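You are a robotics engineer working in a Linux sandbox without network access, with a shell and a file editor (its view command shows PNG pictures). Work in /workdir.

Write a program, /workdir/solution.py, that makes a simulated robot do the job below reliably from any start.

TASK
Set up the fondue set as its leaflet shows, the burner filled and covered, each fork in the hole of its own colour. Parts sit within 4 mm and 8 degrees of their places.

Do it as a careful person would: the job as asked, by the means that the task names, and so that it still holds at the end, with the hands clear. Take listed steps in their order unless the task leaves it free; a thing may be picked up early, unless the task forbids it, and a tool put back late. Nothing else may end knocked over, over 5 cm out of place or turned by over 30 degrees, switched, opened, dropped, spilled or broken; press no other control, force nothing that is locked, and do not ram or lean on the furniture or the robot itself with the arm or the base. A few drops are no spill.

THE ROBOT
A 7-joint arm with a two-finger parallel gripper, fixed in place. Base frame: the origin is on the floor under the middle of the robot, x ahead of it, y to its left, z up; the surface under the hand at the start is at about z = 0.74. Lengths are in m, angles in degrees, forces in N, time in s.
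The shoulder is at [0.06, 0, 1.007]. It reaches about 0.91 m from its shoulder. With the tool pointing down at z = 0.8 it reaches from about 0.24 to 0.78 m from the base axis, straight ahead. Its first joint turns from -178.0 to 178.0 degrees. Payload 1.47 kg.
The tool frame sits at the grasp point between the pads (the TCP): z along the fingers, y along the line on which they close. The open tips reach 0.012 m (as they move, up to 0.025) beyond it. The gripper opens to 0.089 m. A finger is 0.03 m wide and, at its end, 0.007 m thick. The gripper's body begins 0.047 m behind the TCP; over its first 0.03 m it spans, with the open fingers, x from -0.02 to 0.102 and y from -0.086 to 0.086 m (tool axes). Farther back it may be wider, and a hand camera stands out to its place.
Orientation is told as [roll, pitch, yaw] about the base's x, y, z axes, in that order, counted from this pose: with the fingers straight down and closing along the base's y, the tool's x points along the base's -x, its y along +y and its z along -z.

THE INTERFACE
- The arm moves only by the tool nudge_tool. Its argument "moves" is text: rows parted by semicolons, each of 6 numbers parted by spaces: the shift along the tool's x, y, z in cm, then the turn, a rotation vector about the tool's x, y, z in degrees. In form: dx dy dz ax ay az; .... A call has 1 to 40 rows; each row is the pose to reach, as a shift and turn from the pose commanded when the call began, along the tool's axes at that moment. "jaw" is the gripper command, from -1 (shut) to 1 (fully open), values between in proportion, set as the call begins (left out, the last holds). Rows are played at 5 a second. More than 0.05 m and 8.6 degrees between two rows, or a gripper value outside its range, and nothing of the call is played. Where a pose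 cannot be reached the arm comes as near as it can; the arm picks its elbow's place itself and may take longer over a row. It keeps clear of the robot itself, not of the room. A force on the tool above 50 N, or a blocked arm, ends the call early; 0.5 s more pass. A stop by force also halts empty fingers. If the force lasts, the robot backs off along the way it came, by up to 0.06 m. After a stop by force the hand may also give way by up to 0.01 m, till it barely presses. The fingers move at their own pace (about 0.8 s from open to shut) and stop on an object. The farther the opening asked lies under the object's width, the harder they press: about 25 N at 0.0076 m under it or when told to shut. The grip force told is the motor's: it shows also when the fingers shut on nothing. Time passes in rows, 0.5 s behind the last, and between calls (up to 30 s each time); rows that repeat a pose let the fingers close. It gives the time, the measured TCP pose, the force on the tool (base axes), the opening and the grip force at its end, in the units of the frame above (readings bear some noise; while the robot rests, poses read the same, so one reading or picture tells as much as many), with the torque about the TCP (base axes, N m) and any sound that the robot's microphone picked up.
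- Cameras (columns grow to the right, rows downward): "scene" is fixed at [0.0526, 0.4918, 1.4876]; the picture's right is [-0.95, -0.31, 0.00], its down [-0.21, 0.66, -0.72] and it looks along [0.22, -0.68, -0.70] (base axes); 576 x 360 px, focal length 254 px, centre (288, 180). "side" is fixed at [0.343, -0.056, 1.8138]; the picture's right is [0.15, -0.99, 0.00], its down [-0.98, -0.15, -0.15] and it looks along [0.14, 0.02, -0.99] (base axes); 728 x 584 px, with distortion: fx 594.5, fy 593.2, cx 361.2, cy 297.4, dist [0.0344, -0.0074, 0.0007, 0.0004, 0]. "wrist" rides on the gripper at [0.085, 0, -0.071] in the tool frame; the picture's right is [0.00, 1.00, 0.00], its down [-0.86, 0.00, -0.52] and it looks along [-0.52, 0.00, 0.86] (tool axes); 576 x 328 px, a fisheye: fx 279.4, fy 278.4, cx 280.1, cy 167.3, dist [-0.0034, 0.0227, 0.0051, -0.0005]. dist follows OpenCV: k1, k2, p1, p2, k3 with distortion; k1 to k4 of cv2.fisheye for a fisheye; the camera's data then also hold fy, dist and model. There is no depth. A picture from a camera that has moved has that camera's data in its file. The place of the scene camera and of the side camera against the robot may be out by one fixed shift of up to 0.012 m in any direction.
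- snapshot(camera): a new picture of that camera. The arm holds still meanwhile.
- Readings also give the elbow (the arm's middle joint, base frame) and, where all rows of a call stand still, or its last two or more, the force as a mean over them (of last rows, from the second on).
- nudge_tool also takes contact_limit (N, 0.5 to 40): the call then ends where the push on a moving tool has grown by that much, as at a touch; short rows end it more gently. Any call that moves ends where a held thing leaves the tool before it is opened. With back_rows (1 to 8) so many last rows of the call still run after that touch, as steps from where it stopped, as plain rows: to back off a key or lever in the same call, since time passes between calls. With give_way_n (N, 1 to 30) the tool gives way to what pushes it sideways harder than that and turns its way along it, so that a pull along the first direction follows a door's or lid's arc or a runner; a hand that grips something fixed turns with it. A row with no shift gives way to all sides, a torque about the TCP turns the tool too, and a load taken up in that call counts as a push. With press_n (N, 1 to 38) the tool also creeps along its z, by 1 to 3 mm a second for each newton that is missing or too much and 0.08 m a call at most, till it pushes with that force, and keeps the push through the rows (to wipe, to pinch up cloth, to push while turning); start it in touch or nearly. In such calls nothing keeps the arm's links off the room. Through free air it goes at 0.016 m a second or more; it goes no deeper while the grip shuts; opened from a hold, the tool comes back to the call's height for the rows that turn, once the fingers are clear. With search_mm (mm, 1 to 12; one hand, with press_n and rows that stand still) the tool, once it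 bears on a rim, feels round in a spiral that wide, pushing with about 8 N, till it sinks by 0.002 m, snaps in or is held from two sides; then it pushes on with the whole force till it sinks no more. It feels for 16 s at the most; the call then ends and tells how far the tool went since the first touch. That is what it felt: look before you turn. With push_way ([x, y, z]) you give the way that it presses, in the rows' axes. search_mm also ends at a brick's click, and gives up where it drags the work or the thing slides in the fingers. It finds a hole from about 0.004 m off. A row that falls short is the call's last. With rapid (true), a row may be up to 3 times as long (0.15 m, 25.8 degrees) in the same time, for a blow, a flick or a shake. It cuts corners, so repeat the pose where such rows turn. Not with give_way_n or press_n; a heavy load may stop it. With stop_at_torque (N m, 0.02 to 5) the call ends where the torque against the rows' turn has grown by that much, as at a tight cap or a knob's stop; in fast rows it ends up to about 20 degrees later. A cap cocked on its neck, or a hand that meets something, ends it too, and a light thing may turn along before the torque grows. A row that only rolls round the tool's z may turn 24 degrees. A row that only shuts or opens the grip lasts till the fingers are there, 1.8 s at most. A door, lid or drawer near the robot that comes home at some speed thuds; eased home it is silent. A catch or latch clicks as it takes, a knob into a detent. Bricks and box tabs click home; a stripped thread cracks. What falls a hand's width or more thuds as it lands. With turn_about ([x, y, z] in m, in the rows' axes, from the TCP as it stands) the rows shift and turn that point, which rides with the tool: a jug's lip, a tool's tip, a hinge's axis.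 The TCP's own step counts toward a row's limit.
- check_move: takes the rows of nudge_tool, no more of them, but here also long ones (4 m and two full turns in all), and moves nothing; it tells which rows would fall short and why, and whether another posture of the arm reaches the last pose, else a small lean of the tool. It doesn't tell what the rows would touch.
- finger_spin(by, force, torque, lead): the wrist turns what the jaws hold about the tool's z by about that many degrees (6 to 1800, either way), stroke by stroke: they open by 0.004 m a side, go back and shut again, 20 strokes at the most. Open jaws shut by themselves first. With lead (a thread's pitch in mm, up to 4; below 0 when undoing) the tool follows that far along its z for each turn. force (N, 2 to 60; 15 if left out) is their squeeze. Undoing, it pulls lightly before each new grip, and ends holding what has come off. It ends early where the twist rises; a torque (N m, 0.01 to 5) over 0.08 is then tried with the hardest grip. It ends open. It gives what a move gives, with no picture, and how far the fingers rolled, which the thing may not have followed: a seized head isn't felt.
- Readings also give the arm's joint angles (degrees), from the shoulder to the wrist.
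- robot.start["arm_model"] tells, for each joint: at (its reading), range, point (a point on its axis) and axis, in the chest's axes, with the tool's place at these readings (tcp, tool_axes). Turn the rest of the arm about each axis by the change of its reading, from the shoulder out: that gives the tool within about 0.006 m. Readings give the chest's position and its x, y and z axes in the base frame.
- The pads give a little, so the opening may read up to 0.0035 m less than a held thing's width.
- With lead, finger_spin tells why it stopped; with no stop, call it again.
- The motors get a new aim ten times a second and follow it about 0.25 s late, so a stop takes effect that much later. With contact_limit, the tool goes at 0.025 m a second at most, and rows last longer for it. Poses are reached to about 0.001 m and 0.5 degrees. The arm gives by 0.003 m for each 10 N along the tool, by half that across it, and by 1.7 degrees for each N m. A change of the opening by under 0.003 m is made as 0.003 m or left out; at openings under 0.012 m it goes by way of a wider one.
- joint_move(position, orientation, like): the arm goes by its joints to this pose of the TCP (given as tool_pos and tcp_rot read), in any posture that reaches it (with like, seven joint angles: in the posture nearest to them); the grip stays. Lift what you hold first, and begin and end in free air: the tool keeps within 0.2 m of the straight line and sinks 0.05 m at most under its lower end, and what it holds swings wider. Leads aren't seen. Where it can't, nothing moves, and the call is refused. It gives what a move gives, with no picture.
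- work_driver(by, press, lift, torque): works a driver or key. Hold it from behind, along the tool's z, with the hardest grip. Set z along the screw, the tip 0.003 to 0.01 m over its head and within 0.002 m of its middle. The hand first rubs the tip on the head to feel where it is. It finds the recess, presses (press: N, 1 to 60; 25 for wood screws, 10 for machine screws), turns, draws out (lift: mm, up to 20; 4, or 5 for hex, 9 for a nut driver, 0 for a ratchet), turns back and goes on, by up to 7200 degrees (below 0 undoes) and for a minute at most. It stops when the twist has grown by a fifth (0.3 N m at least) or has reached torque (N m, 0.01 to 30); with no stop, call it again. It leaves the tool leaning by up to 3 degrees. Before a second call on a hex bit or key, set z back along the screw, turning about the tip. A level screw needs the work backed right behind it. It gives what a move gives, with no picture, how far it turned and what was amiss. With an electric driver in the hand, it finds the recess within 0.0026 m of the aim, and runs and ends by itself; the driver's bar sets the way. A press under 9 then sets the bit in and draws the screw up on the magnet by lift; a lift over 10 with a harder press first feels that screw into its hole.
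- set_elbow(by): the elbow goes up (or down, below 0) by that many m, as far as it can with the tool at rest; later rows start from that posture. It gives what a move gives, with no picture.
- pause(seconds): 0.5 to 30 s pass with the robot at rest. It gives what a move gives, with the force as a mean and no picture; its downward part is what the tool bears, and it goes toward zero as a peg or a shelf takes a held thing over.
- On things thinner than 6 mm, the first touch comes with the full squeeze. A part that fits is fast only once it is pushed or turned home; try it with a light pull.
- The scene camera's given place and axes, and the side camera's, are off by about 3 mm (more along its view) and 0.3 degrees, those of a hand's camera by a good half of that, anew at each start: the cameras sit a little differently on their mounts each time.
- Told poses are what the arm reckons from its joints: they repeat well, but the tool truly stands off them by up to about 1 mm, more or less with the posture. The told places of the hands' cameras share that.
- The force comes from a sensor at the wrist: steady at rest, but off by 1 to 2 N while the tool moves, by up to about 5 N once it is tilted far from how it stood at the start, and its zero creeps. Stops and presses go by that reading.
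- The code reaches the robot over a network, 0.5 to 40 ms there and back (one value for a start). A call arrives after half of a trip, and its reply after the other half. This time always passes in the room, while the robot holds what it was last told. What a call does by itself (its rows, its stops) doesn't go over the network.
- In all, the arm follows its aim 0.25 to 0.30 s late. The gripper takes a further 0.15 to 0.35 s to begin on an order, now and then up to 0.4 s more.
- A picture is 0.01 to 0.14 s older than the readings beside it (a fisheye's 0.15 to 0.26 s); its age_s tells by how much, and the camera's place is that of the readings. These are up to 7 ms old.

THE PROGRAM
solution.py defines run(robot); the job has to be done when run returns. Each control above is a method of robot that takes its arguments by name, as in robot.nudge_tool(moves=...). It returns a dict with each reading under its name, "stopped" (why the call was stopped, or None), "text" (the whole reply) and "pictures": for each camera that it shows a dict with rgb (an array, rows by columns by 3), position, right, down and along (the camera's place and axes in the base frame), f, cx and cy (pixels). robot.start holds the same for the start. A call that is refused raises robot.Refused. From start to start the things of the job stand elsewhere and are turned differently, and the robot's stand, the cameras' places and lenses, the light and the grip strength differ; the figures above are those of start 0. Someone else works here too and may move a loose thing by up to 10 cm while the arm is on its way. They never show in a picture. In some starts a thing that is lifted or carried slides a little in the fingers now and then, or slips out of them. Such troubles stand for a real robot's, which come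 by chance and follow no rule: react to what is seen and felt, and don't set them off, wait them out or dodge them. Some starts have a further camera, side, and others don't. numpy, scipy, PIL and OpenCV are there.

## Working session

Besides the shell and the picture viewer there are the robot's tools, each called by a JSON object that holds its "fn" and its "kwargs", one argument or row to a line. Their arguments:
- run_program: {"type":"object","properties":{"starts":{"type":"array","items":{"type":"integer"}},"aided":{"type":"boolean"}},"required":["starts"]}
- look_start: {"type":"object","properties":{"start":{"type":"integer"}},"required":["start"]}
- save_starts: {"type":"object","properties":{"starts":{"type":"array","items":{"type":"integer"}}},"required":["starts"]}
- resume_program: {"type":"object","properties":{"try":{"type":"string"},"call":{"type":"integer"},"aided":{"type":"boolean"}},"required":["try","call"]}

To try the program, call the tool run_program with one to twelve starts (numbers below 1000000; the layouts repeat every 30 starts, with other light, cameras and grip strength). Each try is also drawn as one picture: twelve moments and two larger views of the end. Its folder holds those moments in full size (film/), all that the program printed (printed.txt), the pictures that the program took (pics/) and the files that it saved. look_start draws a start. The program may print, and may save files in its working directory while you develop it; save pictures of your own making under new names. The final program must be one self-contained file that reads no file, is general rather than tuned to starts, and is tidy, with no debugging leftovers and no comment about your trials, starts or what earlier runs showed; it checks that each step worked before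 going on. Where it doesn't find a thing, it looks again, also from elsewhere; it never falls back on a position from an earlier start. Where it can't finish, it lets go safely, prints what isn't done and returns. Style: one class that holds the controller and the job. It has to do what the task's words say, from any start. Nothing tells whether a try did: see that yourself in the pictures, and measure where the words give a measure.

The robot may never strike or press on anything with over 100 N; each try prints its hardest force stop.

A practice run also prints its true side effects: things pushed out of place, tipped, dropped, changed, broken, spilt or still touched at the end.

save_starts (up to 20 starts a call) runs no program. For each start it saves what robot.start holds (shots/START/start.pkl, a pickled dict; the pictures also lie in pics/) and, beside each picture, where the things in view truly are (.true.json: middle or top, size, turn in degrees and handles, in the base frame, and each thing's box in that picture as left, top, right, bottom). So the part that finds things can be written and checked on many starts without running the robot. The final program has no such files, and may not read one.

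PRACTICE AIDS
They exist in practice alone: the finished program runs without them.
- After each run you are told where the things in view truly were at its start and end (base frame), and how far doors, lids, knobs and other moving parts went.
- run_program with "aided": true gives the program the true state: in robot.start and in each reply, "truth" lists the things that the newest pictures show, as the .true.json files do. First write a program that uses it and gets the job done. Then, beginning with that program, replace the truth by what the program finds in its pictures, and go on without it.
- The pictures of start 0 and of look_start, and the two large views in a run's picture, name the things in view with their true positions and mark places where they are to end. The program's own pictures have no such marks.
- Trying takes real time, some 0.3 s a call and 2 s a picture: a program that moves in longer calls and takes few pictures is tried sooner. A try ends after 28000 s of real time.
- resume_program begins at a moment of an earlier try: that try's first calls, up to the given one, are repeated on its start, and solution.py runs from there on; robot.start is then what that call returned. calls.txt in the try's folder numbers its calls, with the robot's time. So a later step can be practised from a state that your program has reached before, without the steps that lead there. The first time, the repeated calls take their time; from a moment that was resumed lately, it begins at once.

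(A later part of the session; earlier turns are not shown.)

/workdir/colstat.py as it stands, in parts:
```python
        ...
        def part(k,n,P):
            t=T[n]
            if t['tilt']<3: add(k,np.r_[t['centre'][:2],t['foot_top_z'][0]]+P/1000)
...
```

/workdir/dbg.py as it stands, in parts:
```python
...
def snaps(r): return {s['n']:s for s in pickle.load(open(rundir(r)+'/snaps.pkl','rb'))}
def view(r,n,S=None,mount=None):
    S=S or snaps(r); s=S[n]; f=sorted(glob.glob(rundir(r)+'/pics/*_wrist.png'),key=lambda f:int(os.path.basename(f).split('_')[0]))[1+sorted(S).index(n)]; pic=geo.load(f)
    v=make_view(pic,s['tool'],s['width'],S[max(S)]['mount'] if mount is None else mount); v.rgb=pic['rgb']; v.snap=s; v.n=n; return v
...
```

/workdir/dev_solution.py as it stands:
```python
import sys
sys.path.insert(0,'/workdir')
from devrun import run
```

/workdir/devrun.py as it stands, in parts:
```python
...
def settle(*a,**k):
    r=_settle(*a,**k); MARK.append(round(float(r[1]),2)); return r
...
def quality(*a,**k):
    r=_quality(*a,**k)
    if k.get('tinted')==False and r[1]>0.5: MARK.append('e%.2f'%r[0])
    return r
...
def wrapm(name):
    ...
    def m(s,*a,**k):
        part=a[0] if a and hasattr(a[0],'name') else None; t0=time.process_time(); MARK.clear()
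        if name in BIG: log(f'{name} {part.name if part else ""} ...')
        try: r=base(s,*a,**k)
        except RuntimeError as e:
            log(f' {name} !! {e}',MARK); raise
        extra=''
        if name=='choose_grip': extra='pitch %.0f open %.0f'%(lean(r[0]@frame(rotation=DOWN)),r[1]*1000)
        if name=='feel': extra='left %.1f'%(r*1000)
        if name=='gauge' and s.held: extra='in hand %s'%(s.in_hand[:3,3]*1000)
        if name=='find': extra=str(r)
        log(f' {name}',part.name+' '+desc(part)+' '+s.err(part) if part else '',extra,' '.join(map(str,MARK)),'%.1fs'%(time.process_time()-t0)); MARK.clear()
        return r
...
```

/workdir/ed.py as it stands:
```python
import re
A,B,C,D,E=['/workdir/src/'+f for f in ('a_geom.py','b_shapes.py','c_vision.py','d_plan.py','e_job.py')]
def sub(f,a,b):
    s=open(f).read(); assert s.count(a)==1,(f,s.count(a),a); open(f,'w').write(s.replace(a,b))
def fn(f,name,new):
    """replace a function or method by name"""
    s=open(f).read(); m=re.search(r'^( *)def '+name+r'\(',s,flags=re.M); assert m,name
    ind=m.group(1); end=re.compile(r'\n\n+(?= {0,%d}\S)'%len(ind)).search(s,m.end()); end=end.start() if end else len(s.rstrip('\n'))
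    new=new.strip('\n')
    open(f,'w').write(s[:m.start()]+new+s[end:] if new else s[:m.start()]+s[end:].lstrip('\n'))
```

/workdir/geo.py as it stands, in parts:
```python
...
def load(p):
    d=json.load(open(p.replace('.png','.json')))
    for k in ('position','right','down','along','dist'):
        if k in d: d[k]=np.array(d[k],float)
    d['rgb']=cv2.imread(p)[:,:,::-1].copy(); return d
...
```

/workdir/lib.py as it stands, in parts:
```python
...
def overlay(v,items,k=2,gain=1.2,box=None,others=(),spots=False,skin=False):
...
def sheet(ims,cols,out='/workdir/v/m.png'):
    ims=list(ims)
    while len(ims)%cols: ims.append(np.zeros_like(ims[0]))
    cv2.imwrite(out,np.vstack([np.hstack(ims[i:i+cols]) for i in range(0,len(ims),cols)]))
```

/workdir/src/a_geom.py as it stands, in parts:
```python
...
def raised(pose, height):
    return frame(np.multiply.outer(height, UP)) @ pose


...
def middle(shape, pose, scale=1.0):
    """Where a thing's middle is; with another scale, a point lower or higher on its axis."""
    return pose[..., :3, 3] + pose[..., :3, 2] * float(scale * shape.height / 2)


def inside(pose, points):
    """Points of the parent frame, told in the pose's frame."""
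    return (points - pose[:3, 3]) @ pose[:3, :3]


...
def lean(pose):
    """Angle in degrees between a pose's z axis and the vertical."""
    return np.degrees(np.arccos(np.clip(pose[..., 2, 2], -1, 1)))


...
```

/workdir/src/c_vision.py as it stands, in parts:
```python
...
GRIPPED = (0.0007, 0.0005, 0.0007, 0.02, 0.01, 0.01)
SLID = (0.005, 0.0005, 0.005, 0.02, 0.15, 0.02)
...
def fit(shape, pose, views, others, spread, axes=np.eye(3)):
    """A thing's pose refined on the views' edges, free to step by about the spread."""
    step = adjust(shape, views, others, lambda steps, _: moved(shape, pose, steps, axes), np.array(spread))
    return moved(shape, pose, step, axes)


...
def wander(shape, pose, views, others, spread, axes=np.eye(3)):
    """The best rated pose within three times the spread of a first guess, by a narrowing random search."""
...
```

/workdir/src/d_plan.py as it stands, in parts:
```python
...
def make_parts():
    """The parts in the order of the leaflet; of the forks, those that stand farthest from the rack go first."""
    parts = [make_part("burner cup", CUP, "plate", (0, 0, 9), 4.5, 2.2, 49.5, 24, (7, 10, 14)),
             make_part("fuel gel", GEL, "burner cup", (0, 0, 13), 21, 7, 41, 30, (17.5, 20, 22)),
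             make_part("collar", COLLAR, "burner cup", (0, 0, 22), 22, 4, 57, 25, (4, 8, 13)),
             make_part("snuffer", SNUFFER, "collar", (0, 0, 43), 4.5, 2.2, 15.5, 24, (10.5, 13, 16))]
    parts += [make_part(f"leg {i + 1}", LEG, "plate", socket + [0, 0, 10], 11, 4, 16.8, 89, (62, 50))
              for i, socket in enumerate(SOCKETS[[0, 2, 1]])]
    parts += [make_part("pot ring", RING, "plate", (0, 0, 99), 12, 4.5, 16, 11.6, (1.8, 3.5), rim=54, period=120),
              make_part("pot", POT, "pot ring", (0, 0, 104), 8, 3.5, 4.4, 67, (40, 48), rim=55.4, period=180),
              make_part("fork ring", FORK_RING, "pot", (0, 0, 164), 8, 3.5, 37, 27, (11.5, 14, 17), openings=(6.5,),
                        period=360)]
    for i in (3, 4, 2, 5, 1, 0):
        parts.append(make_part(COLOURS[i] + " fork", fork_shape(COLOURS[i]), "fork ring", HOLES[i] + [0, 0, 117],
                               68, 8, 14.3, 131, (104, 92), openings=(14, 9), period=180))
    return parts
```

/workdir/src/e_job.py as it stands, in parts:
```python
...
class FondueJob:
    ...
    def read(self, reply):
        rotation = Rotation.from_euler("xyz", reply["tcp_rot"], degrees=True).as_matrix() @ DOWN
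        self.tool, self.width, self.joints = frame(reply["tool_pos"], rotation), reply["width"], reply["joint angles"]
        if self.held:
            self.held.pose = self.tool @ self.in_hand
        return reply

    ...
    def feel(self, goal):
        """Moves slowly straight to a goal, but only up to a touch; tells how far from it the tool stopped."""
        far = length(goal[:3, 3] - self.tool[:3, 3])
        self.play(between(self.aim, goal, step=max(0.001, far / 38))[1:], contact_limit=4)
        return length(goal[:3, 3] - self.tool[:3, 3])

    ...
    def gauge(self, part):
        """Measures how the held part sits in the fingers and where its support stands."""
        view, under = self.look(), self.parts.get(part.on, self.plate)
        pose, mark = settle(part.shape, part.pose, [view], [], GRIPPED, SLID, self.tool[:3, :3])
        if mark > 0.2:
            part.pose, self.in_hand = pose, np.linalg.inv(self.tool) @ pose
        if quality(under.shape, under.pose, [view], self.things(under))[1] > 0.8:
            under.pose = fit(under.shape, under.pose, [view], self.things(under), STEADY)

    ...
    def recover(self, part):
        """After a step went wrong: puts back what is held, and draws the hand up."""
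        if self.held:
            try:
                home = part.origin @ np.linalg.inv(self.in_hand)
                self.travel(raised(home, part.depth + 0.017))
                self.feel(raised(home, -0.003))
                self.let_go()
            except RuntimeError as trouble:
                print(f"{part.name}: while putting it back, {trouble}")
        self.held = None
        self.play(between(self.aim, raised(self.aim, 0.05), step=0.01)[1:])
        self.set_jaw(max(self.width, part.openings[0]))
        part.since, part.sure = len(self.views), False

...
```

```bash
cd /workdir; cat > ev.sh <<'EOF'
#!/bin/bash
# ev.sh run from to : compact event log
grep -v '^   #.*nudge [0-9]*  [^s]*$' runs/$1*/events.txt | grep -v -E "jaw|snap$|^ (pick|let_go|set_up|place|survey) [^!]|^(pick|let_go|place) " | sed -E 's/stopped in row ([0-9]+): the force on the tool changed.*/TOUCH \1/; s/nudge ([0-9]+) .*contact_limit.: ([0-9.]+).? /feel\1 /; s/ +/ /g' | cut -c1-${W:-150} | sed -n "${2:-1},${3:-\$}p"
EOF
chmod +x ev.sh; ./ev.sh 015 18 110
```

```text
 find fuel gel [ 565.4 -321.8 767.3] l0 h0 ERR [0.4 0.2 0.3] tilt 0 yaw 10 True 0.45 1.3s
 find collar [ 643.5 -297. 764.8] l0 h0 ERR [0.5 1. 0.8] tilt 0 yaw 68 True 0.61 0.06 0.08 0.07 0.06 4.1s
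 find snuffer [ 447.7 -140.9 764.1] l0 h0 ERR [-0.3 0.1 0.1] tilt 0 yaw -27 True 0.69 0.26 0.18 0.33 0.17 4.3s
 find burner cup [ 489.7 -313.7 764.3] l0 h0 ERR [1.7 1.3 0.3] tilt 0 yaw 2 True 0.51 0.19 0.16 0.21 0.26 5.4s
set_up burner cup ...
 choose_grip burner cup [ 489.7 -313.7 764.3] l0 h0 ERR [1.7 1.3 0.3] tilt 0 yaw 2 pitch 0 open 70 0.6s
 look_around burner cup [ 488.4 -314.5 764.3] l0 h0 ERR [0.4 0.5 0.3] tilt 0 yaw 2 e0.42 e0.58 e0.50 e0.65 0.1s
 look_around burner cup [ 488.2 -314.6 764.3] l0 h0 ERR [0.2 0.4 0.3] tilt 0 yaw 2 e0.59 e0.61 e0.46 e0.66 0.1s
 #39 t85 feel32 [ 487.4 -315.1 781.3] [ 0. 0.2 135.1] w70.1 F [-0.2 0. 0.3] J3 -2 J7 8 
 feel left 1.0 0.0s
 gauge burner cup [550.8 10.7 795.2] l0 h45 ERR [-0.2 -0.3 0.2] tilt 0 yaw 47 in hand [ 0. 0.1 29.4] 0.24 0.1s
 #49 t100 feel18 [550.5 10.4 793.6] [ -0.1 0. -180. ] w49.2 F [-0.2 -0.3 -0.4] J3 13 J7 6 TOUCH 12
 feel left 10.1 0.0s
 gauge burner cup [551.5 10.7 794.5] l0 h45 ERR [ 0.5 -0.3 0.5] tilt 2 yaw 47 in hand [ 0. 0.1 29.4] 0.18 0.1s
 #55 t107 feel18 [550.4 10.3 790.9] [ 0.1 0.2 -179.9] w49.2 F [-0.2 0. 0.5] J3 12 J7 6 TOUCH 14
 feel left 7.4 0.0s
 check burner cup [551. 10. 773.3] l0 h45 ERR [1. 0. 0.3] tilt 0 yaw 46 e0.60 0.1s
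set_up fuel gel ...
 choose_grip fuel gel [ 565.4 -321.8 767.3] l0 h0 ERR [0.4 0.2 0.3] tilt 0 yaw 10 pitch 0 open 61 0.9s
 look_around fuel gel [ 565.9 -321.3 767.3] l0 h0 ERR [0.9 0.7 0.3] tilt 0 yaw 10 e0.69 e0.72 e0.64 e0.60 0.2s
 find fuel gel [ 565.9 -321.3 767.3] l0 h0 ERR [ 26.9 -90.3 0.3] tilt 0 yaw 8 False 0.0 0.1s
 look_around fuel gel [ 565.9 -321.3 767.3] l0 h0 ERR [ 26.9 -90.3 0.3] tilt 0 yaw 8 e0.54 0.2s
 find fuel gel [ 538.7 -230.3 767.3] l0 h0 ERR [-0.3 0.7 0.3] tilt 0 yaw 8 True 0.71 0.0 0.4s
 choose_grip fuel gel [ 538.7 -230.3 767.3] l0 h-0 ERR [-0.3 0.7 0.3] tilt 0 yaw 8 pitch 0 open 61 1.0s
 look_around fuel gel [ 538.8 -230.5 767.3] l0 h-0 ERR [-0.2 0.5 0.3] tilt 0 yaw 8 e0.70 e0.71 e0.59 e0.65 e0.44 0.1s
 look_around fuel gel [ 538.6 -230.6 767.3] l0 h-0 ERR [-0.4 0.4 0.3] tilt 0 yaw 8 e0.66 e0.72 e0.53 0.1s
 #77 t137 feel22 [ 538.9 -230.3 797.1] [ 0. 0. 149.8] w59.5 F [-0.6 0. 0.5] J3 1 J7 5 
 feel left 0.7 0.0s
 gauge fuel gel [551.4 10.2 818.4] l1 h30 ERR [ 0.4 0.2 -0.6] tilt 0 yaw 38 in hand [ 0.2 -0. 45.6] 0.58 0.1s
 #87 t153 feel34 [551.3 10.3 810.3] [ -0.3 -0.6 180. ] w40.8 F [0.1 0.1 0.7] J3 12 J7 5 TOUCH 29
 feel left 6.6 0.0s
 check fuel gel [550.9 10.2 780.3] l0 h30 ERR [-0.1 0.2 0.3] tilt 0 yaw 37 e0.64 0.1s
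set_up collar ...
 choose_grip collar [ 643.5 -297. 764.8] l0 h0 ERR [0.5 1. 0.8] tilt 0 yaw 68 pitch 0 open 77 0.9s
 look_around collar [ 643.4 -297.5 764.8] l0 h0 ERR [0.4 0.5 0.8] tilt 0 yaw 68 e0.78 e0.79 e0.54 0.1s
 look_around collar [ 643.4 -297.5 764.8] l0 h0 ERR [0.4 0.5 0.8] tilt 0 yaw 68 e0.67 e0.69 0.1s
 #102 t177 feel29 [ 643.7 -297.9 786.1] [ -0.3 -0.1 105. ] w76.4 F [-0.1 0.3 0.4] J3 -6 J7 45 
 feel left 0.5 0.0s
 gauge collar [551.1 10.4 825. ] l1 h30 ERR [ 0.1 -0.6 0. ] tilt 0 yaw 98 in hand [ 0.2 0.1 34.1] 0.59 0.1s
 #112 t195 feel35 [551.3 9.8 812.2] [ -0.3 -0.7 134.8] w58.0 F [-0.5 0.3 0.6] J3 6 J7 47 TOUCH 27
 feel left 11.0 0.0s
 gauge collar [550.2 10.1 825.3] l1 h30 ERR [0.2 0.1 0.3] tilt 0 yaw 98 in hand [ 0.4 -0.1 34.2] 0.61 0.2s
 #118 t206 feel36 [551.3 9.8 812.2] [ -0.4 -1.3 134.7] w58.0 F [-0.2 0.4 0.7] J3 6 J7 46 TOUCH 28
 feel left 10.9 0.0s
 check collar [550. 11.8 786.8] l0 h30 ERR [-1. 1.8 -3.2] tilt 0 yaw 98 e0.61 0.1s
set_up snuffer ...
 choose_grip snuffer [ 447.7 -140.9 764.1] l0 h0 ERR [-0.3 0.1 0.1] tilt 0 yaw -27 pitch 0 open 36 0.5s
 look_around snuffer [ 447.8 -140.2 764.1] l0 h0 ERR [-0.2 0.8 0.1] tilt 0 yaw -27 e0.65 e0.78 0.1s
 look_around snuffer [ 447.7 -140.3 764.1] l0 h0 ERR [-0.3 0.7 0.1] tilt 0 yaw -27 e0.65 e0.67 0.1s
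 #132 t226 feel26 [ 447.8 -140.5 787.6] [ 0.3 -0.1 150. ] w35.2 F [ 0.2 -0.1 0.4] J3 -4 J7 10 
 feel left 0.4 0.0s
 gauge snuffer [549.9 11.4 828.3] l0 h30 ERR [-0.1 -0.6 -0.7] tilt 0 yaw 3 in hand [ 0.3 0.2 35.4] 0.43 0.1s
 #142 t239 feel18 [550. 10.7 832. ] [ -0.1 0.2 -180. ] w15.6 F [-0.2 -0.3 1.1] J3 6 J7 3 TOUCH 14
 feel left 8.5 0.0s
 check snuffer [549.6 10.7 807.1] l0 h30 ERR [-1.4 -0.3 -1.9] tilt 0 yaw 3 e0.79 0.1s
set_up leg 1 ...
 choose_grip leg 1 [480.3 175.7 805.8] l0 h0 ERR [0.3 0.7 0.8] tilt 0 yaw -90 pitch 0 open 37 0.5s
 look_around leg 1 [480.5 175.2 805.8] l0 h0 ERR [0.5 0.2 0.8] tilt 0 yaw -90 e0.62 e0.72 e0.57 e0.66 e0.51 0.1s
 look_around leg 1 [480.6 175.2 805.8] l0 h0 ERR [0.6 0.2 0.8] tilt 0 yaw -90 e0.73 e0.73 e0.49 e0.66 e0.47 e0.68 0.1s
 #156 t261 feel39 [479.9 175. 842. ] [ -0.2 0. -135. ] w37.2 F [0. 0. 0.7] J3 17 J7 -20 
 feel left 0.8 0.0s
 gauge leg 1 [620.6 11.2 840.4] l1 h-30 ERR [0.6 0.2 0.4] tilt 0 yaw -120 in hand [-0.2 -1. 86.8] 0.45 0.1s
 #165 t275 feel25 [620.5 11.4 848.9] [ 1.3 0. -164.8] w16.3 F [-0.3 0.2 0.6] J3 5 J7 -11 TOUCH 22
 feel left 7.0 0.0s
 check leg 1 [620.5 9.9 812.3] l0 h-30 ERR [-0.5 -0.1 0.3] tilt 0 yaw -120 e0.53 0.1s
set_up leg 2 ...
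 choose_grip leg 2 [480.3 225.7 805.8] l0 h0 ERR [0.3 0.7 0.8] tilt 0 yaw -90 pitch 0 open 37 0.5s
 look_around leg 2 [480.6 225.2 805.8] l0 h0 ERR [0.6 0.2 0.8] tilt 0 yaw -90 e0.62 e0.71 e0.39 e0.49 e0.58 0.1s
 look_around leg 2 [480.6 225.3 805.8] l0 h0 ERR [0.6 0.3 0.8] tilt 0 yaw -90 e0.72 e0.72 e0.35 e0.57 e0.46 e0.64 0.2s
 #179 t299 feel38 [481.1 225.4 842. ] [ -0.2 0.1 -135.2] w36.7 F [-0.4 0.6 0.4] J3 17 J7 -13 
 feel left 0.6 0.0s
 gauge leg 2 [518.3 -49.9 823.7] l17 h-45 ERR [ 3.3 0.1 -16.3] tilt 0 yaw -135 in hand [-12.6 -0. 101.5] 0.47 0.1s
 #189 t316 feel25 [496.2 -51.3 856.4] [ -0.6 17.6 179.8] w16.3 F [-0.3 0.4 -0.5] J3 -1 J7 -14 
 feel left 1.0 0.0s
 gauge leg 2 [510.3 -51.3 831.8] l5 h-45 ERR [ 4.3 0.7 -23.2] tilt 17 yaw -134 in hand [-15.5 -1.8 109.1] 0.6 0.2s
 #195 t326 feel24 [506.3 -49.5 865.1] [ 1.6 12.9 -179.6] w16.3 F [-0.4 0. -0.9] J3 1 J7 -6 
 feel left 0.4 0.0s
 #199 t334 feel25 [507.8 -49.5 864.8] [ 1.6 12.9 -179.6] w16.3 F [-0.2 0.1 -0.8] J3 1 J7 -6 
 feel left 0.2 0.0s
 #203 t343 feel24 [504.7 -49.8 864.7] [ 1.6 12.9 -179.6] w16.3 F [-0.3 0. -1.2] J3 1 J7 -7 
 feel left 0.4 0.0s
 #207 t352 feel24 [506.2 -48.2 864.7] [ 1.5 13.1 -179.4] w16.3 F [-0.4 0.4 -0.9] J3 1 J7 -7 
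 feel left 0.4 0.0s
 #211 t360 feel24 [506.3 -51.2 864.5] [ 1.5 13.1 -179.4] w16.3 F [-0.4 0.1 -0.7] J3 0 J7 -7 
 feel left 0.5 0.0s
 #215 t369 feel24 [508.5 -47.5 865.1] [ 1.5 13.1 -179.4] w16.3 F [-0.6 0.4 -0.5] J3 1 J7 -6 
 feel left 0.4 0.0s
 #219 t377 feel24 [503.3 -52.1 864.6] [ 1.6 13. -179.6] w16.3 F [-0.5 0.5 -0.8] J3 0 J7 -7 
 feel left 0.8 0.0s
 #223 t386 feel24 [504.3 -47.9 865.1] [ 1.6 13. -179.6] w16.3 F [-0.5 0.5 -0.7] J3 1 J7 -6 
 feel left 0.6 0.0s
 #227 t394 feel24 [508.5 -51.9 865.3] [ 1.6 13. -179.6] w16.3 F [-0.6 0.5 -0.5] J3 0 J7 -7 
 feel left 0.6 0.0s
```

```bash
cd /workdir; grep snap runs/015_start0/events.txt | tr -d '\n' | sed 's/snap//g; s/ \+/ /g' | cut -c1-400; echo; RAW=1 python dbg.py 015 162 186 115 123 139 147; python - <<'EOF'
import json,glob
d=json.load(open(glob.glob('/workdir/shots/0/pics/*side.true.json')[0])); print(d.keys()); print(d['things'][2]); print({k:v for k,v in d.items() if k!='things'})
EOF
./ev.sh 015 111 135
```

```text
 #3 #6 #9 #12 #15 #18 #21 #24 #27 #30 #34 #37 #46 #52 #60 #63 #66 #69 #72 #75 #84 #92 #97 #100 #109 #115 #123 #127 #130 #139 #147 #151 #154 #162 #170 #174 #177 #186 #192 #239 #242 #246 #250 #253 #256 #259 #262 #265 #268 #273 #276 #280 #284 #287 #290 #293 #296 #299 #302 #307 #310 #314 #318 #321 #324 #327 #330 #333 #336 #341 #344 #348 #352 #355 #358 #361 #364 #367 #370 

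dict_keys(['time_s', 'things'])
{'name': 'brass burner collar', 'centre': [0.643, -0.298, 0.764], 'size': [0.057, 0.057, 0.025], 'yaw': 68.0, 'tilt': 0, 'foot_top_z': [0.752, 0.777], 'box': [501, 221, 536, 254]}
{'time_s': 0.0}
 place !! it does not go in []
recover leg 2 ...
 #232 t409 feel31 [473.2 219.3 862.3] [ 1.6 13. -134.5] w16.3 F [-0.8 0.4 -0.8] J3 14 J7 -22 
 feel left 0.2 0.0s
 recover leg 2 [480.7 225.2 802.7] l0 h0 ERR [ 0.7 -49.8 -2.3] tilt 0 yaw -90 0.1s
 find leg 2 [480.7 225.2 802.7] l0 h0 ERR [ 0.7 -49.8 -2.3] tilt 0 yaw -90 False 0.1 0.04 0.08 0.6s
 find leg 2 [480.7 225.2 802.7] l0 h0 ERR [ 0.7 -49.8 -2.3] tilt 0 yaw -90 False 0.05 0.09 0.09 0.9s
 find leg 2 [480.7 225.2 802.7] l0 h0 ERR [ 0.7 -49.8 -2.3] tilt 0 yaw -90 False 0.02 0.2 0.07 1.3s
 find leg 2 [480.7 225.2 802.7] l0 h0 ERR [ 0.7 -49.8 -2.3] tilt 0 yaw -90 False 0.1 0.23 3.9s
 find leg 2 [480.7 225.2 802.7] l0 h0 ERR [ 0.7 -49.8 -2.3] tilt 0 yaw -90 False 0.18 0.11 4.4s
 find leg 2 [480.7 225.2 802.7] l0 h0 ERR [ 0.7 -49.8 -2.3] tilt 0 yaw -90 False 0.1 0.19 4.9s
 find leg 2 [480.7 225.2 802.7] l0 h0 ERR [ 0.7 -49.8 -2.3] tilt 0 yaw -90 False 0.03 0.08 5.7s
 find leg 2 [480.7 225.2 802.7] l0 h0 ERR [ 0.7 -49.8 -2.3] tilt 0 yaw -90 False 0.08 0.07 6.0s
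 find leg 2 [480.7 225.2 802.7] l0 h0 ERR [ 0.7 -49.8 -2.3] tilt 0 yaw -90 False 0.13 0.11 6.7s
 find leg 2 [480.7 225.2 802.7] l0 h0 ERR [ 0.7 -49.8 -2.3] tilt 0 yaw -90 False 0.13 0.12 7.2s
 pick !! the leg 2 was not found []
recover leg 2 ...
 recover leg 2 [480.7 225.2 802.7] l0 h0 ERR [ 0.7 -49.8 -2.3] tilt 0 yaw -90 0.0s
 find leg 2 [480.7 225.2 802.7] l0 h0 ERR [ 0.7 -49.8 -2.3] tilt 0 yaw -90 False 0.2 0.03 0.08 0.6s
 find leg 2 [480.7 225.2 802.7] l0 h0 ERR [ 0.7 -49.8 -2.3] tilt 0 yaw -90 False 0.19 0.05 0.09 1.0s
 find leg 2 [480.7 225.2 802.7] l0 h0 ERR [ 0.7 -49.8 -2.3] tilt 0 yaw -90 False 0.2 0.01 0.08 1.3s
 find leg 2 [480.7 225.2 802.7] l0 h0 ERR [ 0.7 -49.8 -2.3] tilt 0 yaw -90 False 0.11 0.2 4.2s
 find leg 2 [480.7 225.2 802.7] l0 h0 ERR [ 0.7 -49.8 -2.3] tilt 0 yaw -90 False 0.09 0.11 4.5s
 find leg 2 [480.7 225.2 802.7] l0 h0 ERR [ 0.7 -49.8 -2.3] tilt 0 yaw -90 False 0.09 0.16 5.4s
 find leg 2 [480.7 225.2 802.7] l0 h0 ERR [ 0.7 -49.8 -2.3] tilt 0 yaw -90 False 0.06 0.11 5.6s
```

View /workdir/v/m.png

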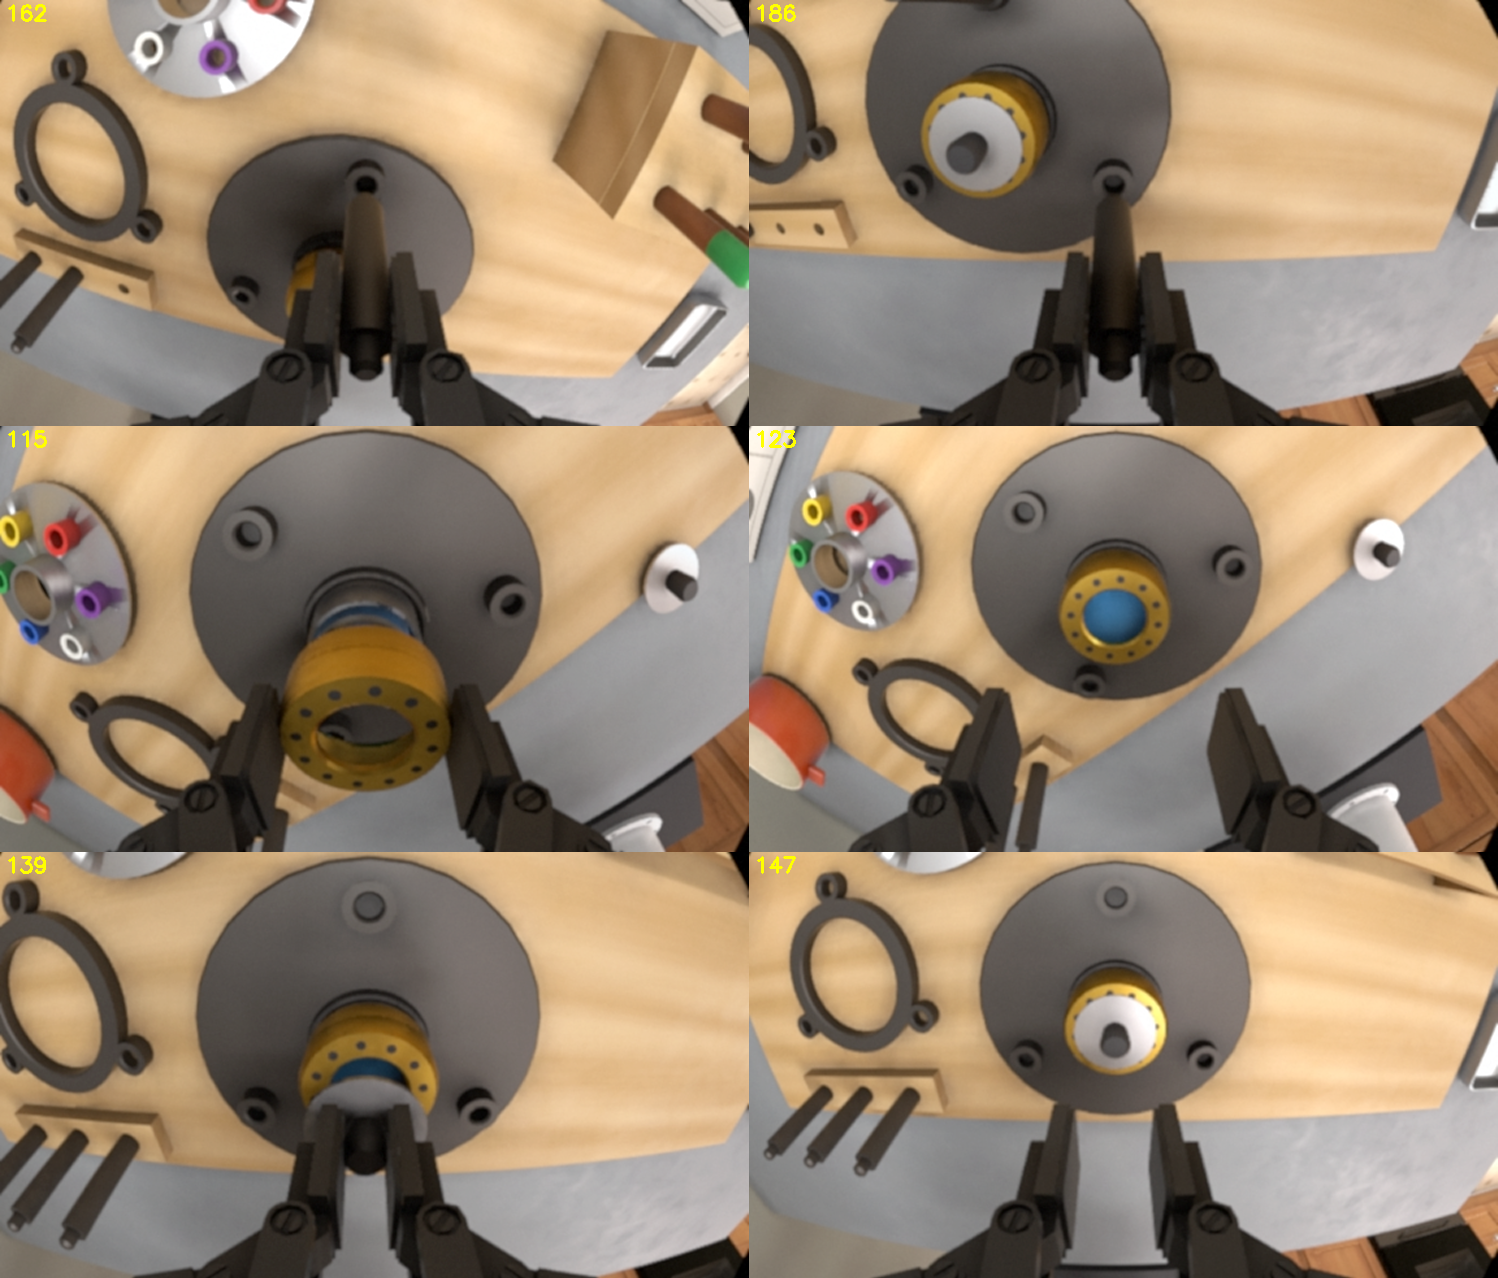

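```bash
cd /workdir; cat > solution.py <<'EOF'
import numpy as np
def run(robot):
    def p(n,o): print(n,np.round(np.array(o['tool_pos'])*1000,1),o['tcp_rot'],o['ft_force'],o['width'],o['stopped'],[l for l in o['text'].split('\n') if ':' not in l[:16]][:2])
    z="0 0 0 0 0 0"
    p('press8',robot.nudge_tool(moves=";".join([z]*10),press_n=8))
    p('search',robot.nudge_tool(moves=";".join([z]*5),press_n=12,search_mm=3))
    p('twist',robot.nudge_tool(moves=";".join(f"0 0 0 0 0 {a}" for a in (5,10,15,20,25,30,30)),press_n=8))
    p('open',robot.nudge_tool(moves=";".join([z]*3),jaw=0.6))
    p('up',robot.nudge_tool(moves="0 0 -2 0 0 0;0 0 -4 0 0 0"))
    print([t for t in robot.snapshot(camera='wrist')['truth'] if 'collar' in t['name'] or 'gel' in t['name']] )
EOF
```

```text
(no output)
```

{"fn": "resume_program", "kwargs": {
  "try": "015_start0",
  "call": 118,
  "aided": true
}}

```text
start 0: the program ran to its end; ended at 230 s after 6 calls; force stops 0; side effects: none; picture: runs/016_start0/film.png
truly, at the start (base frame, m): burner cup middle [0.488, -0.315, 0.764], turned 2.0 degrees; fuel gel insert middle [0.565, -0.322, 0.767], turned 10.0 degrees; brass burner collar middle [0.643, -0.298, 0.764], turned 68.0 degrees; snuffer middle [0.448, -0.141, 0.764], turned -27.0 degrees; iron leg middle [0.48, 0.275, 0.805], turned -90.0 degrees; iron leg middle [0.48, 0.225, 0.805], turned -90.0 degrees; iron leg middle [0.48, 0.175, 0.805], turned -90.0 degrees; iron pot ring middle [0.59, 0.21, 0.758], turned -90.0 degrees; fondue pot middle [0.711, 0.366, 0.785], turned -172.0 degrees; fork ring middle [0.704, 0.12, 0.765], turned -90.0 degrees; red fondue fork middle [0.73, -0.17, 0.821], turned -90.0 degrees; yellow fondue fork middle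 [0.68, -0.215, 0.821], turned -90.0 degrees; green fondue fork middle [0.68, -0.125, 0.821], turned -90.0 degrees; blue fondue fork middle [0.73, -0.215, 0.821], turned -90.0 degrees; white fondue fork middle [0.68, -0.17, 0.821], turned -90.0 degrees; purple fondue fork middle [0.73, -0.125, 0.821], turned -90.0 degrees
truly, at the end (base frame, m): burner cup middle [0.549, 0.01, 0.773], turned 28.0 degrees; fuel gel insert middle [0.55, 0.01, 0.78], turned 14.0 degrees; brass burner collar middle [0.549, 0.01, 0.79], turned 65.0 degrees; snuffer middle [0.448, -0.141, 0.764], turned -27.0 degrees; iron leg middle [0.48, 0.275, 0.805], turned -90.0 degrees; iron leg middle [0.48, 0.225, 0.805], turned -90.0 degrees; iron leg middle [0.48, 0.175, 0.805], turned -90.0 degrees; iron pot ring middle [0.59, 0.21, 0.758], turned -90.0 degrees; fondue pot middle [0.711, 0.366, 0.785], turned -172.0 degrees; fork ring middle [0.704, 0.12, 0.765], turned -90.0 degrees; red fondue fork middle [0.73, -0.17, 0.821], turned -90.0 degrees; yellow fondue fork middle [0.68, -0.215, 0.821], turned -90.0 degrees; green fondue fork middle [0.68, -0.125, 0.821], turned -90.0 degrees; blue fondue fork middle [0.73, -0.215, 0.821], turned -90.0 degrees; white fondue fork middle [0.68, -0.17, 0.821], turned -90.0 degrees; purple fondue fork middle [0.73, -0.125, 0.821], turned -90.0 degrees
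press8 [551.6   9.6 812.2] [-0.4, -1.2, 134.8] [-1.5, 0.8, 7.3] 0.058 None ["joints allow a turn about the tool's z of: [140.0, -260.0]"]
search [548.4   8.9 807.1] [-0.8, -0.8, 135.9] [4.5, 0.2, 4.7] 0.0576 None ["joints allow a turn about the tool's z of: [140.0, -260.0]", 'the tool went since the first touch: [-0.0033, -0.0007, -0.0048]']
twist [548.5   9.  806.6] [-0.5, -1.1, 106.1] [4.4, 0.4, 6.1] 0.0576 None ["joints allow a turn about the tool's z of: [110.0, -290.0]"]
open [548.6   9.  806.8] [-0.5, -1.1, 106.1] [0.2, -0.1, 0.5] 0.0708 None ["joints allow a turn about the tool's z of: [110.0, -290.0]"]
up [544.7   8.  841.5] [0.3, -1.1, 105.6] [-0.1, -0.3, 0.3] 0.0708 None ["joints allow a turn about the tool's z of: [110.0, -290.0]"]
[{'name': 'fuel gel insert', 'centre': [0.55, 0.01, 0.78], 'size': [0.041, 0.041, 0.03], 'yaw': 14.0, 'tilt': 0, 'foot_top_z': [0.765, 0.795]}, {'name': 'brass burner collar', 'centre': [0.549, 0.01, 0.79], 'size': [0.057, 0.057, 0.025], 'yaw': 65.0, 'tilt': 0, 'foot_top_z': [0.778, 0.803]}]
```

```bash
cd /workdir; python - <<'EOF'
from ed import *
sub(D,'(0, 0, 22), 22, 4, 57,','(0, 0, 25.7), 18, 3, 57.3,')
sub(D,'(0, 0, 43), 4.5, 2.2,','(0, 0, 45.3), 6, 2.5,')
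sub(E,'''        pose, mark = settle(part.shape, part.pose, [view], [], GRIPPED, SLID, self.tool[:3, :3])
        if mark > 0.2:
            part.pose, self.in_hand = pose, np.linalg.inv(self.tool) @ pose
''','''        axes = self.tool[:3, :3]
        near = fit(part.shape, part.pose, [view], [], GRIPPED, axes)
        far = fit(part.shape, wander(part.shape, part.pose, [view], [], SLID, axes), [view], [], SLID, axes)
        near_mark, far_mark = (quality(part.shape, pose, [view], [], tinted=False)[0] for pose in (near, far))
        self.note = inside(self.tool, middle(part.shape, far)) - inside(self.tool, middle(part.shape, part.pose)), lean(far)
        part.pose = far if far_mark > 1.3 * near_mark + 0.03 else near
        self.in_hand = np.linalg.inv(self.tool) @ part.pose
''')
sub(E,'''                self.feel(raised(home, -0.003))
''','''                for depth in (0.007, 0.03, 0.055):
                    if self.feel(raised(home, -depth)) > 0.001:
                        break
''')
s=open('/workdir/devrun.py').read()
s=s.replace("extra='in hand %s'%(s.in_hand[:3,3]*1000)","extra='in hand %s'%(s.in_hand[:3,3]*1000)+(' far %s %.0f'%(s.note[0]*1000,s.note[1]) if hasattr(s,'note') else '')")
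open('/workdir/devrun.py','w').write(s)
EOF
cp dev_solution.py solution.py; python -c "import solution"
```

```text
(no output)
```

{"fn": "run_program", "kwargs": {
  "starts": [0,10],
  "aided": true
}}

```text
start 0: the program ran to its end; ended at 712 s after 413 calls; force stops 0; side effects: none; picture: runs/017_start0/film.png
truly, at the start (base frame, m): burner cup middle [0.488, -0.315, 0.764], turned 2.0 degrees; fuel gel insert middle [0.565, -0.322, 0.767], turned 10.0 degrees; brass burner collar middle [0.643, -0.298, 0.764], turned 68.0 degrees; snuffer middle [0.448, -0.141, 0.764], turned -27.0 degrees; iron leg middle [0.48, 0.275, 0.805], turned -90.0 degrees; iron leg middle [0.48, 0.225, 0.805], turned -90.0 degrees; iron leg middle [0.48, 0.175, 0.805], turned -90.0 degrees; iron pot ring middle [0.59, 0.21, 0.758], turned -90.0 degrees; fondue pot middle [0.711, 0.366, 0.785], turned -172.0 degrees; fork ring middle [0.704, 0.12, 0.765], turned -90.0 degrees; red fondue fork middle [0.73, -0.17, 0.821], turned -90.0 degrees; yellow fondue fork middle [0.68, -0.215, 0.821], turned -90.0 degrees; green fondue fork middle [0.68, -0.125, 0.821], turned -90.0 degrees; blue fondue fork middle [0.73, -0.215, 0.821], turned -90.0 degrees; white fondue fork middle [0.68, -0.17, 0.821], turned -90.0 degrees; purple fondue fork middle [0.73, -0.125, 0.821], turned -90.0 degrees
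truly, at the end (base frame, m): burner cup middle [0.551, 0.01, 0.773], turned 47.0 degrees; fuel gel insert middle [0.551, 0.01, 0.78], turned 39.0 degrees; brass burner collar middle [0.551, 0.01, 0.79], turned 98.0 degrees; iron leg middle [0.515, 0.071, 0.812], turned -120.0 degrees; iron leg middle [0.515, -0.051, 0.812], turned -135.0 degrees; iron leg middle [0.62, 0.01, 0.812], turned -120.0 degrees; iron pot ring middle [0.561, 0.01, 0.857], turned -90.0 degrees; fondue pot middle [0.552, 0.01, 0.889], turned 90.0 degrees; fork ring middle [0.554, 0.01, 0.929], turned -90.0 degrees; red fondue fork middle [0.554, -0.028, 0.934], turned -90.0 degrees; yellow fondue fork middle [0.588, -0.01, 0.934], turned -90.0 degrees; green fondue fork middle [0.589, 0.03, 0.934], turned -90.0 degrees; blue fondue fork middle [0.554, 0.049, 0.934], turned -90.0 degrees; white fondue fork middle [0.521, 0.03, 0.934], turned -90.0 degrees; purple fondue fork middle [0.521, -0.009, 0.934], turned -89.0 degrees; fondue stand foot middle [0.55, 0.01, 0.762], turned -90.0 degrees
The fondue set is set up.
calls 413 pics 73 t 711.6 cpu 67

start 10: the program ran to its end; ended at 702 s after 413 calls; force stops 0; side effects: none; picture: runs/017_start10/film.png
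truly, at the start (base frame, m): burner cup middle [0.651, -0.266, 0.764], turned 92.0 degrees; fuel gel insert middle [0.578, -0.138, 0.767], turned 177.0 degrees; brass burner collar middle [0.698, 0.02, 0.764], turned -91.0 degrees; snuffer middle [0.462, -0.155, 0.764], turned 61.0 degrees; iron leg middle [0.48, 0.275, 0.805], turned -90.0 degrees; iron leg middle [0.48, 0.225, 0.805], turned -90.0 degrees; iron leg middle [0.48, 0.175, 0.805], turned -90.0 degrees; iron pot ring middle [0.59, 0.21, 0.758], turned -90.0 degrees; fondue pot middle [0.702, 0.288, 0.785], turned -90.0 degrees; fork ring middle [0.704, 0.12, 0.765], turned -90.0 degrees; red fondue fork middle [0.73, -0.17, 0.821], turned -90.0 degrees; yellow fondue fork middle [0.68, -0.215, 0.821], turned -90.0 degrees; green fondue fork middle [0.68, -0.125, 0.821], turned -90.0 degrees; blue fondue fork middle [0.73, -0.215, 0.821], turned -90.0 degrees; white fondue fork middle [0.68, -0.17, 0.821], turned -90.0 degrees; purple fondue fork middle [0.73, -0.125, 0.821], turned -90.0 degrees
truly, at the end (base frame, m): burner cup middle [0.551, 0.01, 0.773], turned 123.0 degrees; fuel gel insert middle [0.551, 0.01, 0.78], turned -168.0 degrees; brass burner collar middle [0.55, 0.01, 0.79], turned -91.0 degrees; snuffer middle [0.551, 0.01, 0.809], turned 90.0 degrees; iron leg middle [0.515, 0.071, 0.812], turned -120.0 degrees; iron leg middle [0.515, -0.051, 0.812], turned -135.0 degrees; iron leg middle [0.621, 0.01, 0.812], turned -120.0 degrees; iron pot ring middle [0.561, 0.01, 0.857], turned -90.0 degrees; fondue pot middle [0.553, 0.01, 0.889], turned -96.0 degrees; fork ring middle [0.552, 0.011, 0.929], turned -91.0 degrees; red fondue fork middle [0.552, -0.028, 0.934], turned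 -90.0 degrees; yellow fondue fork middle [0.586, -0.009, 0.934], turned -90.0 degrees; green fondue fork middle [0.586, 0.031, 0.934], turned -90.0 degrees; blue fondue fork middle [0.553, 0.051, 0.934], turned -90.0 degrees; white fondue fork middle [0.519, 0.032, 0.934], turned -90.0 degrees; purple fondue fork middle [0.519, -0.008, 0.934], turned -90.0 degrees
The fondue set is set up.
calls 413 pics 74 t 701.6 cpu 64
```

```bash
cd /workdir; W=170 ./ev.sh 017_start0 | grep -E "gauge|check|TOUCH|!!|choose" | sed -E 's/\[[-0-9. ]+\] l[0-9]+ h-?[0-9]+ ERR/ERR/' | grep -v choose | tail -42; echo; W=170 ./ev.sh 017_start10 | grep -A22 "set_up pot ring" | tail -14
```

```text
 gauge collar ERR [0.1 0.2 0.8] tilt 0 yaw 98 in hand [ 0. 0. 33.8] far [ 0.2 0. -0.6] 2 e0.65 e0.67 0.2s
 #97 t179 feel31 [551.6 10.1 812.1] [ 0.1 -0.6 134.9] w58.0 F [-0.3 0.3 1. ] J3 6 J7 48 TOUCH 27
 check collar ERR [0. 1.1 0.5] tilt 0 yaw 98 e0.78 0.1s
 gauge snuffer ERR [-0.5 0.1 -0.2] tilt 1 yaw 3 in hand [ 0.1 0.4 35.2] far [ 1.9 0.6 -4.1] 20 e0.56 e0.37 0.1s
 #121 t213 feel19 [551.5 10.5 831.3] [ 0.3 0. -180. ] w15.6 F [0.1 0.2 0.3] J3 6 J7 3 TOUCH 18
 check snuffer ERR [ 0.1 -0.2 0.4] tilt 0 yaw 3 e0.82 0.1s
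 gauge leg 1 ERR [0.6 0.7 1.2] tilt 1 yaw -120 in hand [-0.1 -1.1 86.8] far [ 1. -0.6 -5.7] 3 e0.53 e0.40 0.2s
 #145 t250 feel24 [621. 11. 849.7] [ 0.8 0. -164.7] w16.3 F [0. 0. 0.6] J3 5 J7 -12 TOUCH 21
 check leg 1 ERR [-0. 0.3 0.3] tilt 0 yaw -120 e0.53 0.1s
 gauge leg 2 ERR [0.4 0.4 1.2] tilt 0 yaw -135 in hand [ 0. -0.6 87.2] far [ 4.9 -1.1 16.8] 18 e0.56 e0.47 0.1s
 #169 t289 feel24 [515.4 -50.2 849.7] [ 0.6 0.1 179.7] w16.3 F [-0.3 0.1 0.6] J3 0 J7 -5 TOUCH 21
 check leg 2 ERR [0.4 0.8 0.3] tilt 0 yaw -135 e0.59 0.1s
 gauge leg 3 ERR [ 0.6 -0.5 0.3] tilt 1 yaw -120 in hand [-0.4 -0.4 86.7] far [-2.9 -0. 2.9] 2 e0.58 e0.61 0.2s
 #193 t328 feel25 [516.5 72.1 849.1] [ 0.6 -0.1 -179.8] w16.8 F [-0.3 0.2 0.7] J3 7 J7 11 TOUCH 21
 check leg 3 ERR [0.6 0.7 0.3] tilt 0 yaw -120 e0.59 0.1s
 gauge pot ring ERR [-9.2 0.5 0.6] tilt 2 yaw -90 in hand [ -0. -52.2 28.2] far [0.1 1.6 1.7] 2 e0.33 e0.56 0.2s
 #217 t364 feel25 [564.7 -40.5 878.1] [ -1.7 1.1 -164.9] w16.3 F [-0.3 0.6 -1.7] J3 3 J7 -21 TOUCH 22
 check pot ring ERR [-9.8 0.5 0.1] tilt 0 yaw -90 e0.62 0.1s
 gauge pot ERR [-0.4 -0.3 0.8] tilt 2 yaw 90 in hand [ 0.1 54.7 65.7] far [ 1. -0.6 2.7] 2 e0.49 e0.64 0.2s
 #240 t408 feel22 [578.8 58.8 922.1] [ 1. 0.5 150.1] w5.6 F [-1.2 -0.1 -4.3] J3 -2 J7 37 TOUCH 18
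 check pot ERR [0.8 0.3 0.9] tilt 0 yaw 90 e0.75 0.1s
 gauge fork ring ERR [ 1.2 -0.2 1.2] tilt 0 yaw -90 in hand [-0.5 0.1 36.4] far [-0.8 0.1 1.3] 0 e0.65 e0.66 0.1s
 #264 t446 feel21 [554.1 10.8 953.7] [ 0. 0.1 179.9] w36.7 F [-0.9 0.5 1.4] J3 0 J7 1 TOUCH 17
 check fork ring ERR [-0.1 -0.3 0.6] tilt 0 yaw -90 e0.79 0.1s
 gauge blue fork ERR [ 0.2 -0.2 -0.6] tilt 1 yaw -90 in hand [-20.4 -0.4 127.3] far [-9. -0.5 11.5] 7 e0.54 e0.48 0.2s
 #288 t490 feel39 [551.1 49.1 997.3] [ 0.5 10.3 -149.8] w14.4 F [-0.6 0.1 1.5] J3 7 J7 -29 TOUCH 39
 check blue fork ERR [-0.6 -0.4 0.4] tilt 0 yaw -90 e0.61 0.1s
 gauge white fork ERR [ 0.4 0.2 -1.6] tilt 1 yaw -90 in hand [ -0.2 -0.3 128.5] far [ 7.1 0.5 -14.3] 14 e0.51 e0.43 0.2s
 #312 t535 feel39 [519.2 30.6 996.5] [ 0.7 0. -134.9] w13.9 F [-0.4 0.6 1. ] J3 6 J7 -41 TOUCH 39
 check white fork ERR [1.2 0.8 0.4] tilt 0 yaw -90 e0.61 0.1s
 gauge green fork ERR [-1.7 0. -1.5] tilt 0 yaw -90 in hand [ -0.4 -0.2 129.1] far [ 6.2 -0.9 -13. ] 19 e0.50 e0.31 0.2s
 #336 t578 feel39 [586.9 31.2 996.9] [ 0.5 0.2 180. ] w14.4 F [-0.3 0.2 1.8] J3 1 J7 4 TOUCH 39
 check green fork ERR [ 0.5 -0.3 0.4] tilt 0 yaw -90 e0.53 0.1s
 gauge purple fork ERR [-0.1 0. -0.9] tilt 0 yaw -90 in hand [-20.4 -0.4 126.8] far [-2.8 -0.7 -0.2] 10 e0.48 e0.42 0.2s
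 #360 t620 feel38 [519.8 -6.4 996.8] [ 0. 10. 120.2] w14.4 F [-0.2 0.1 1.5] J3 -7 J7 68 TOUCH 38
 check purple fork ERR [-0.3 0.4 0.4] tilt 0 yaw -90 e0.69 0.1s
 gauge yellow fork ERR [-1.3 2.3 -1.3] tilt 0 yaw -90 in hand [ -0.5 0.4 128.9] far [-13.2 -0.6 13.4] 17 e0.51 e0.50 0.1s
 #384 t664 feel38 [587.2 -8.2 996.8] [ -0.5 0.5 120.2] w14.4 F [-0.1 0.4 2. ] J3 -9 J7 58 TOUCH 38
 check yellow fork ERR [0.6 0.4 0.4] tilt 0 yaw -90 e0.65 0.1s
 gauge red fork ERR [ 0.4 0. -0.6] tilt 0 yaw -90 in hand [-20.5 -0.6 127. ] far [-10.2 -0.4 14.6] 3 e0.51 e0.47 0.1s
 #408 t706 feel39 [552.4 -28.2 997. ] [ 0.1 10. -179.8] w14.4 F [0. 0.3 1.5] J3 -0 J7 -4 TOUCH 39
 check red fork ERR [0.1 0.1 0.4] tilt 0 yaw -90 e0.66 0.1s

 check pot ring [550.4 10.3 857.2] l0 h0 ERR [-10.6 0.3 0.2] tilt 0 yaw -90 e0.63 0.1s
set_up pot ...
 choose_grip pot [700.8 289.2 784.9] l1 h1 ERR [-1.2 1.2 -0.1] tilt 0 yaw -90 pitch 0 open 24 0.6s
 look_around pot [701.1 289.3 784.9] l1 h6 ERR [-0.9 1.3 -0.1] tilt 0 yaw -90 e0.59 e0.63 e0.61 0.1s
 look_around pot [701.1 289.3 784.9] l1 h10 ERR [-0.9 1.3 -0.1] tilt 0 yaw -90 e0.61 e0.68 e0.55 0.1s
 #228 t380 feel39 [665.7 330.5 816.3] [ -1.3 0.3 -139.9] w25.8 F [-0.3 -0.3 0.8] J3 13 J7 -8 
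 feel left 0.6 0.0s
 gauge pot [551.2 11.2 913.3] l0 h0 ERR [-0.8 -0.8 0.3] tilt 1 yaw -98 in hand [ 0.8 55.4 65. ] far [ 2. -0.3 2.7] 1 e0.49 e0.62 0.2s
 #238 t396 feel21 [522.1 57.8 920.7] [ 0.5 -0.1 -149.8] w5.1 F [-0.7 0. -4.6] J3 7 J7 -22 TOUCH 18
 feel left 6.4 0.0s
 check pot [551.4 11. 890. ] l0 h-1 ERR [-0.6 0. 1. ] tilt 0 yaw -98 e0.62 0.1s
set_up fork ring ...
 choose_grip fork ring [703.2 120.1 765.7] l0 h0 ERR [-0.8 0.1 0.7] tilt 0 yaw -90 pitch 0 open 44 0.2s
 look_around fork ring [703.8 120.2 765.7] l0 h0 ERR [-0.2 0.2 0.7] tilt 0 yaw -90 e0.75 e0.80 0.2s
```

View /workdir/runs/017_start0/film.png

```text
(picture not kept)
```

```bash
cd /workdir; cat > t1.py <<'EOF'
from t_fp import *
ims=[]
for r in ('017_start10','017_start0'):
  S=snaps(r); ns=[n for n in sorted(S) if 215<n<250]; print(ns)
  for n in ns[-5:]:
    v=view(r,n,S); nn=min(k for k in S if k>n) if not S[n]['held'] else n; pose=S[nn if S[nn]['held']!='pot' else n]['parts']['pot'][0]
    ims.append(overlay(v,[(POT,pose)],k=4,box=380))
sheet(ims,5)
EOF
python t1.py
```

```text
[220, 223, 226, 235, 243, 249]
[222, 228, 237, 245, 249]
```

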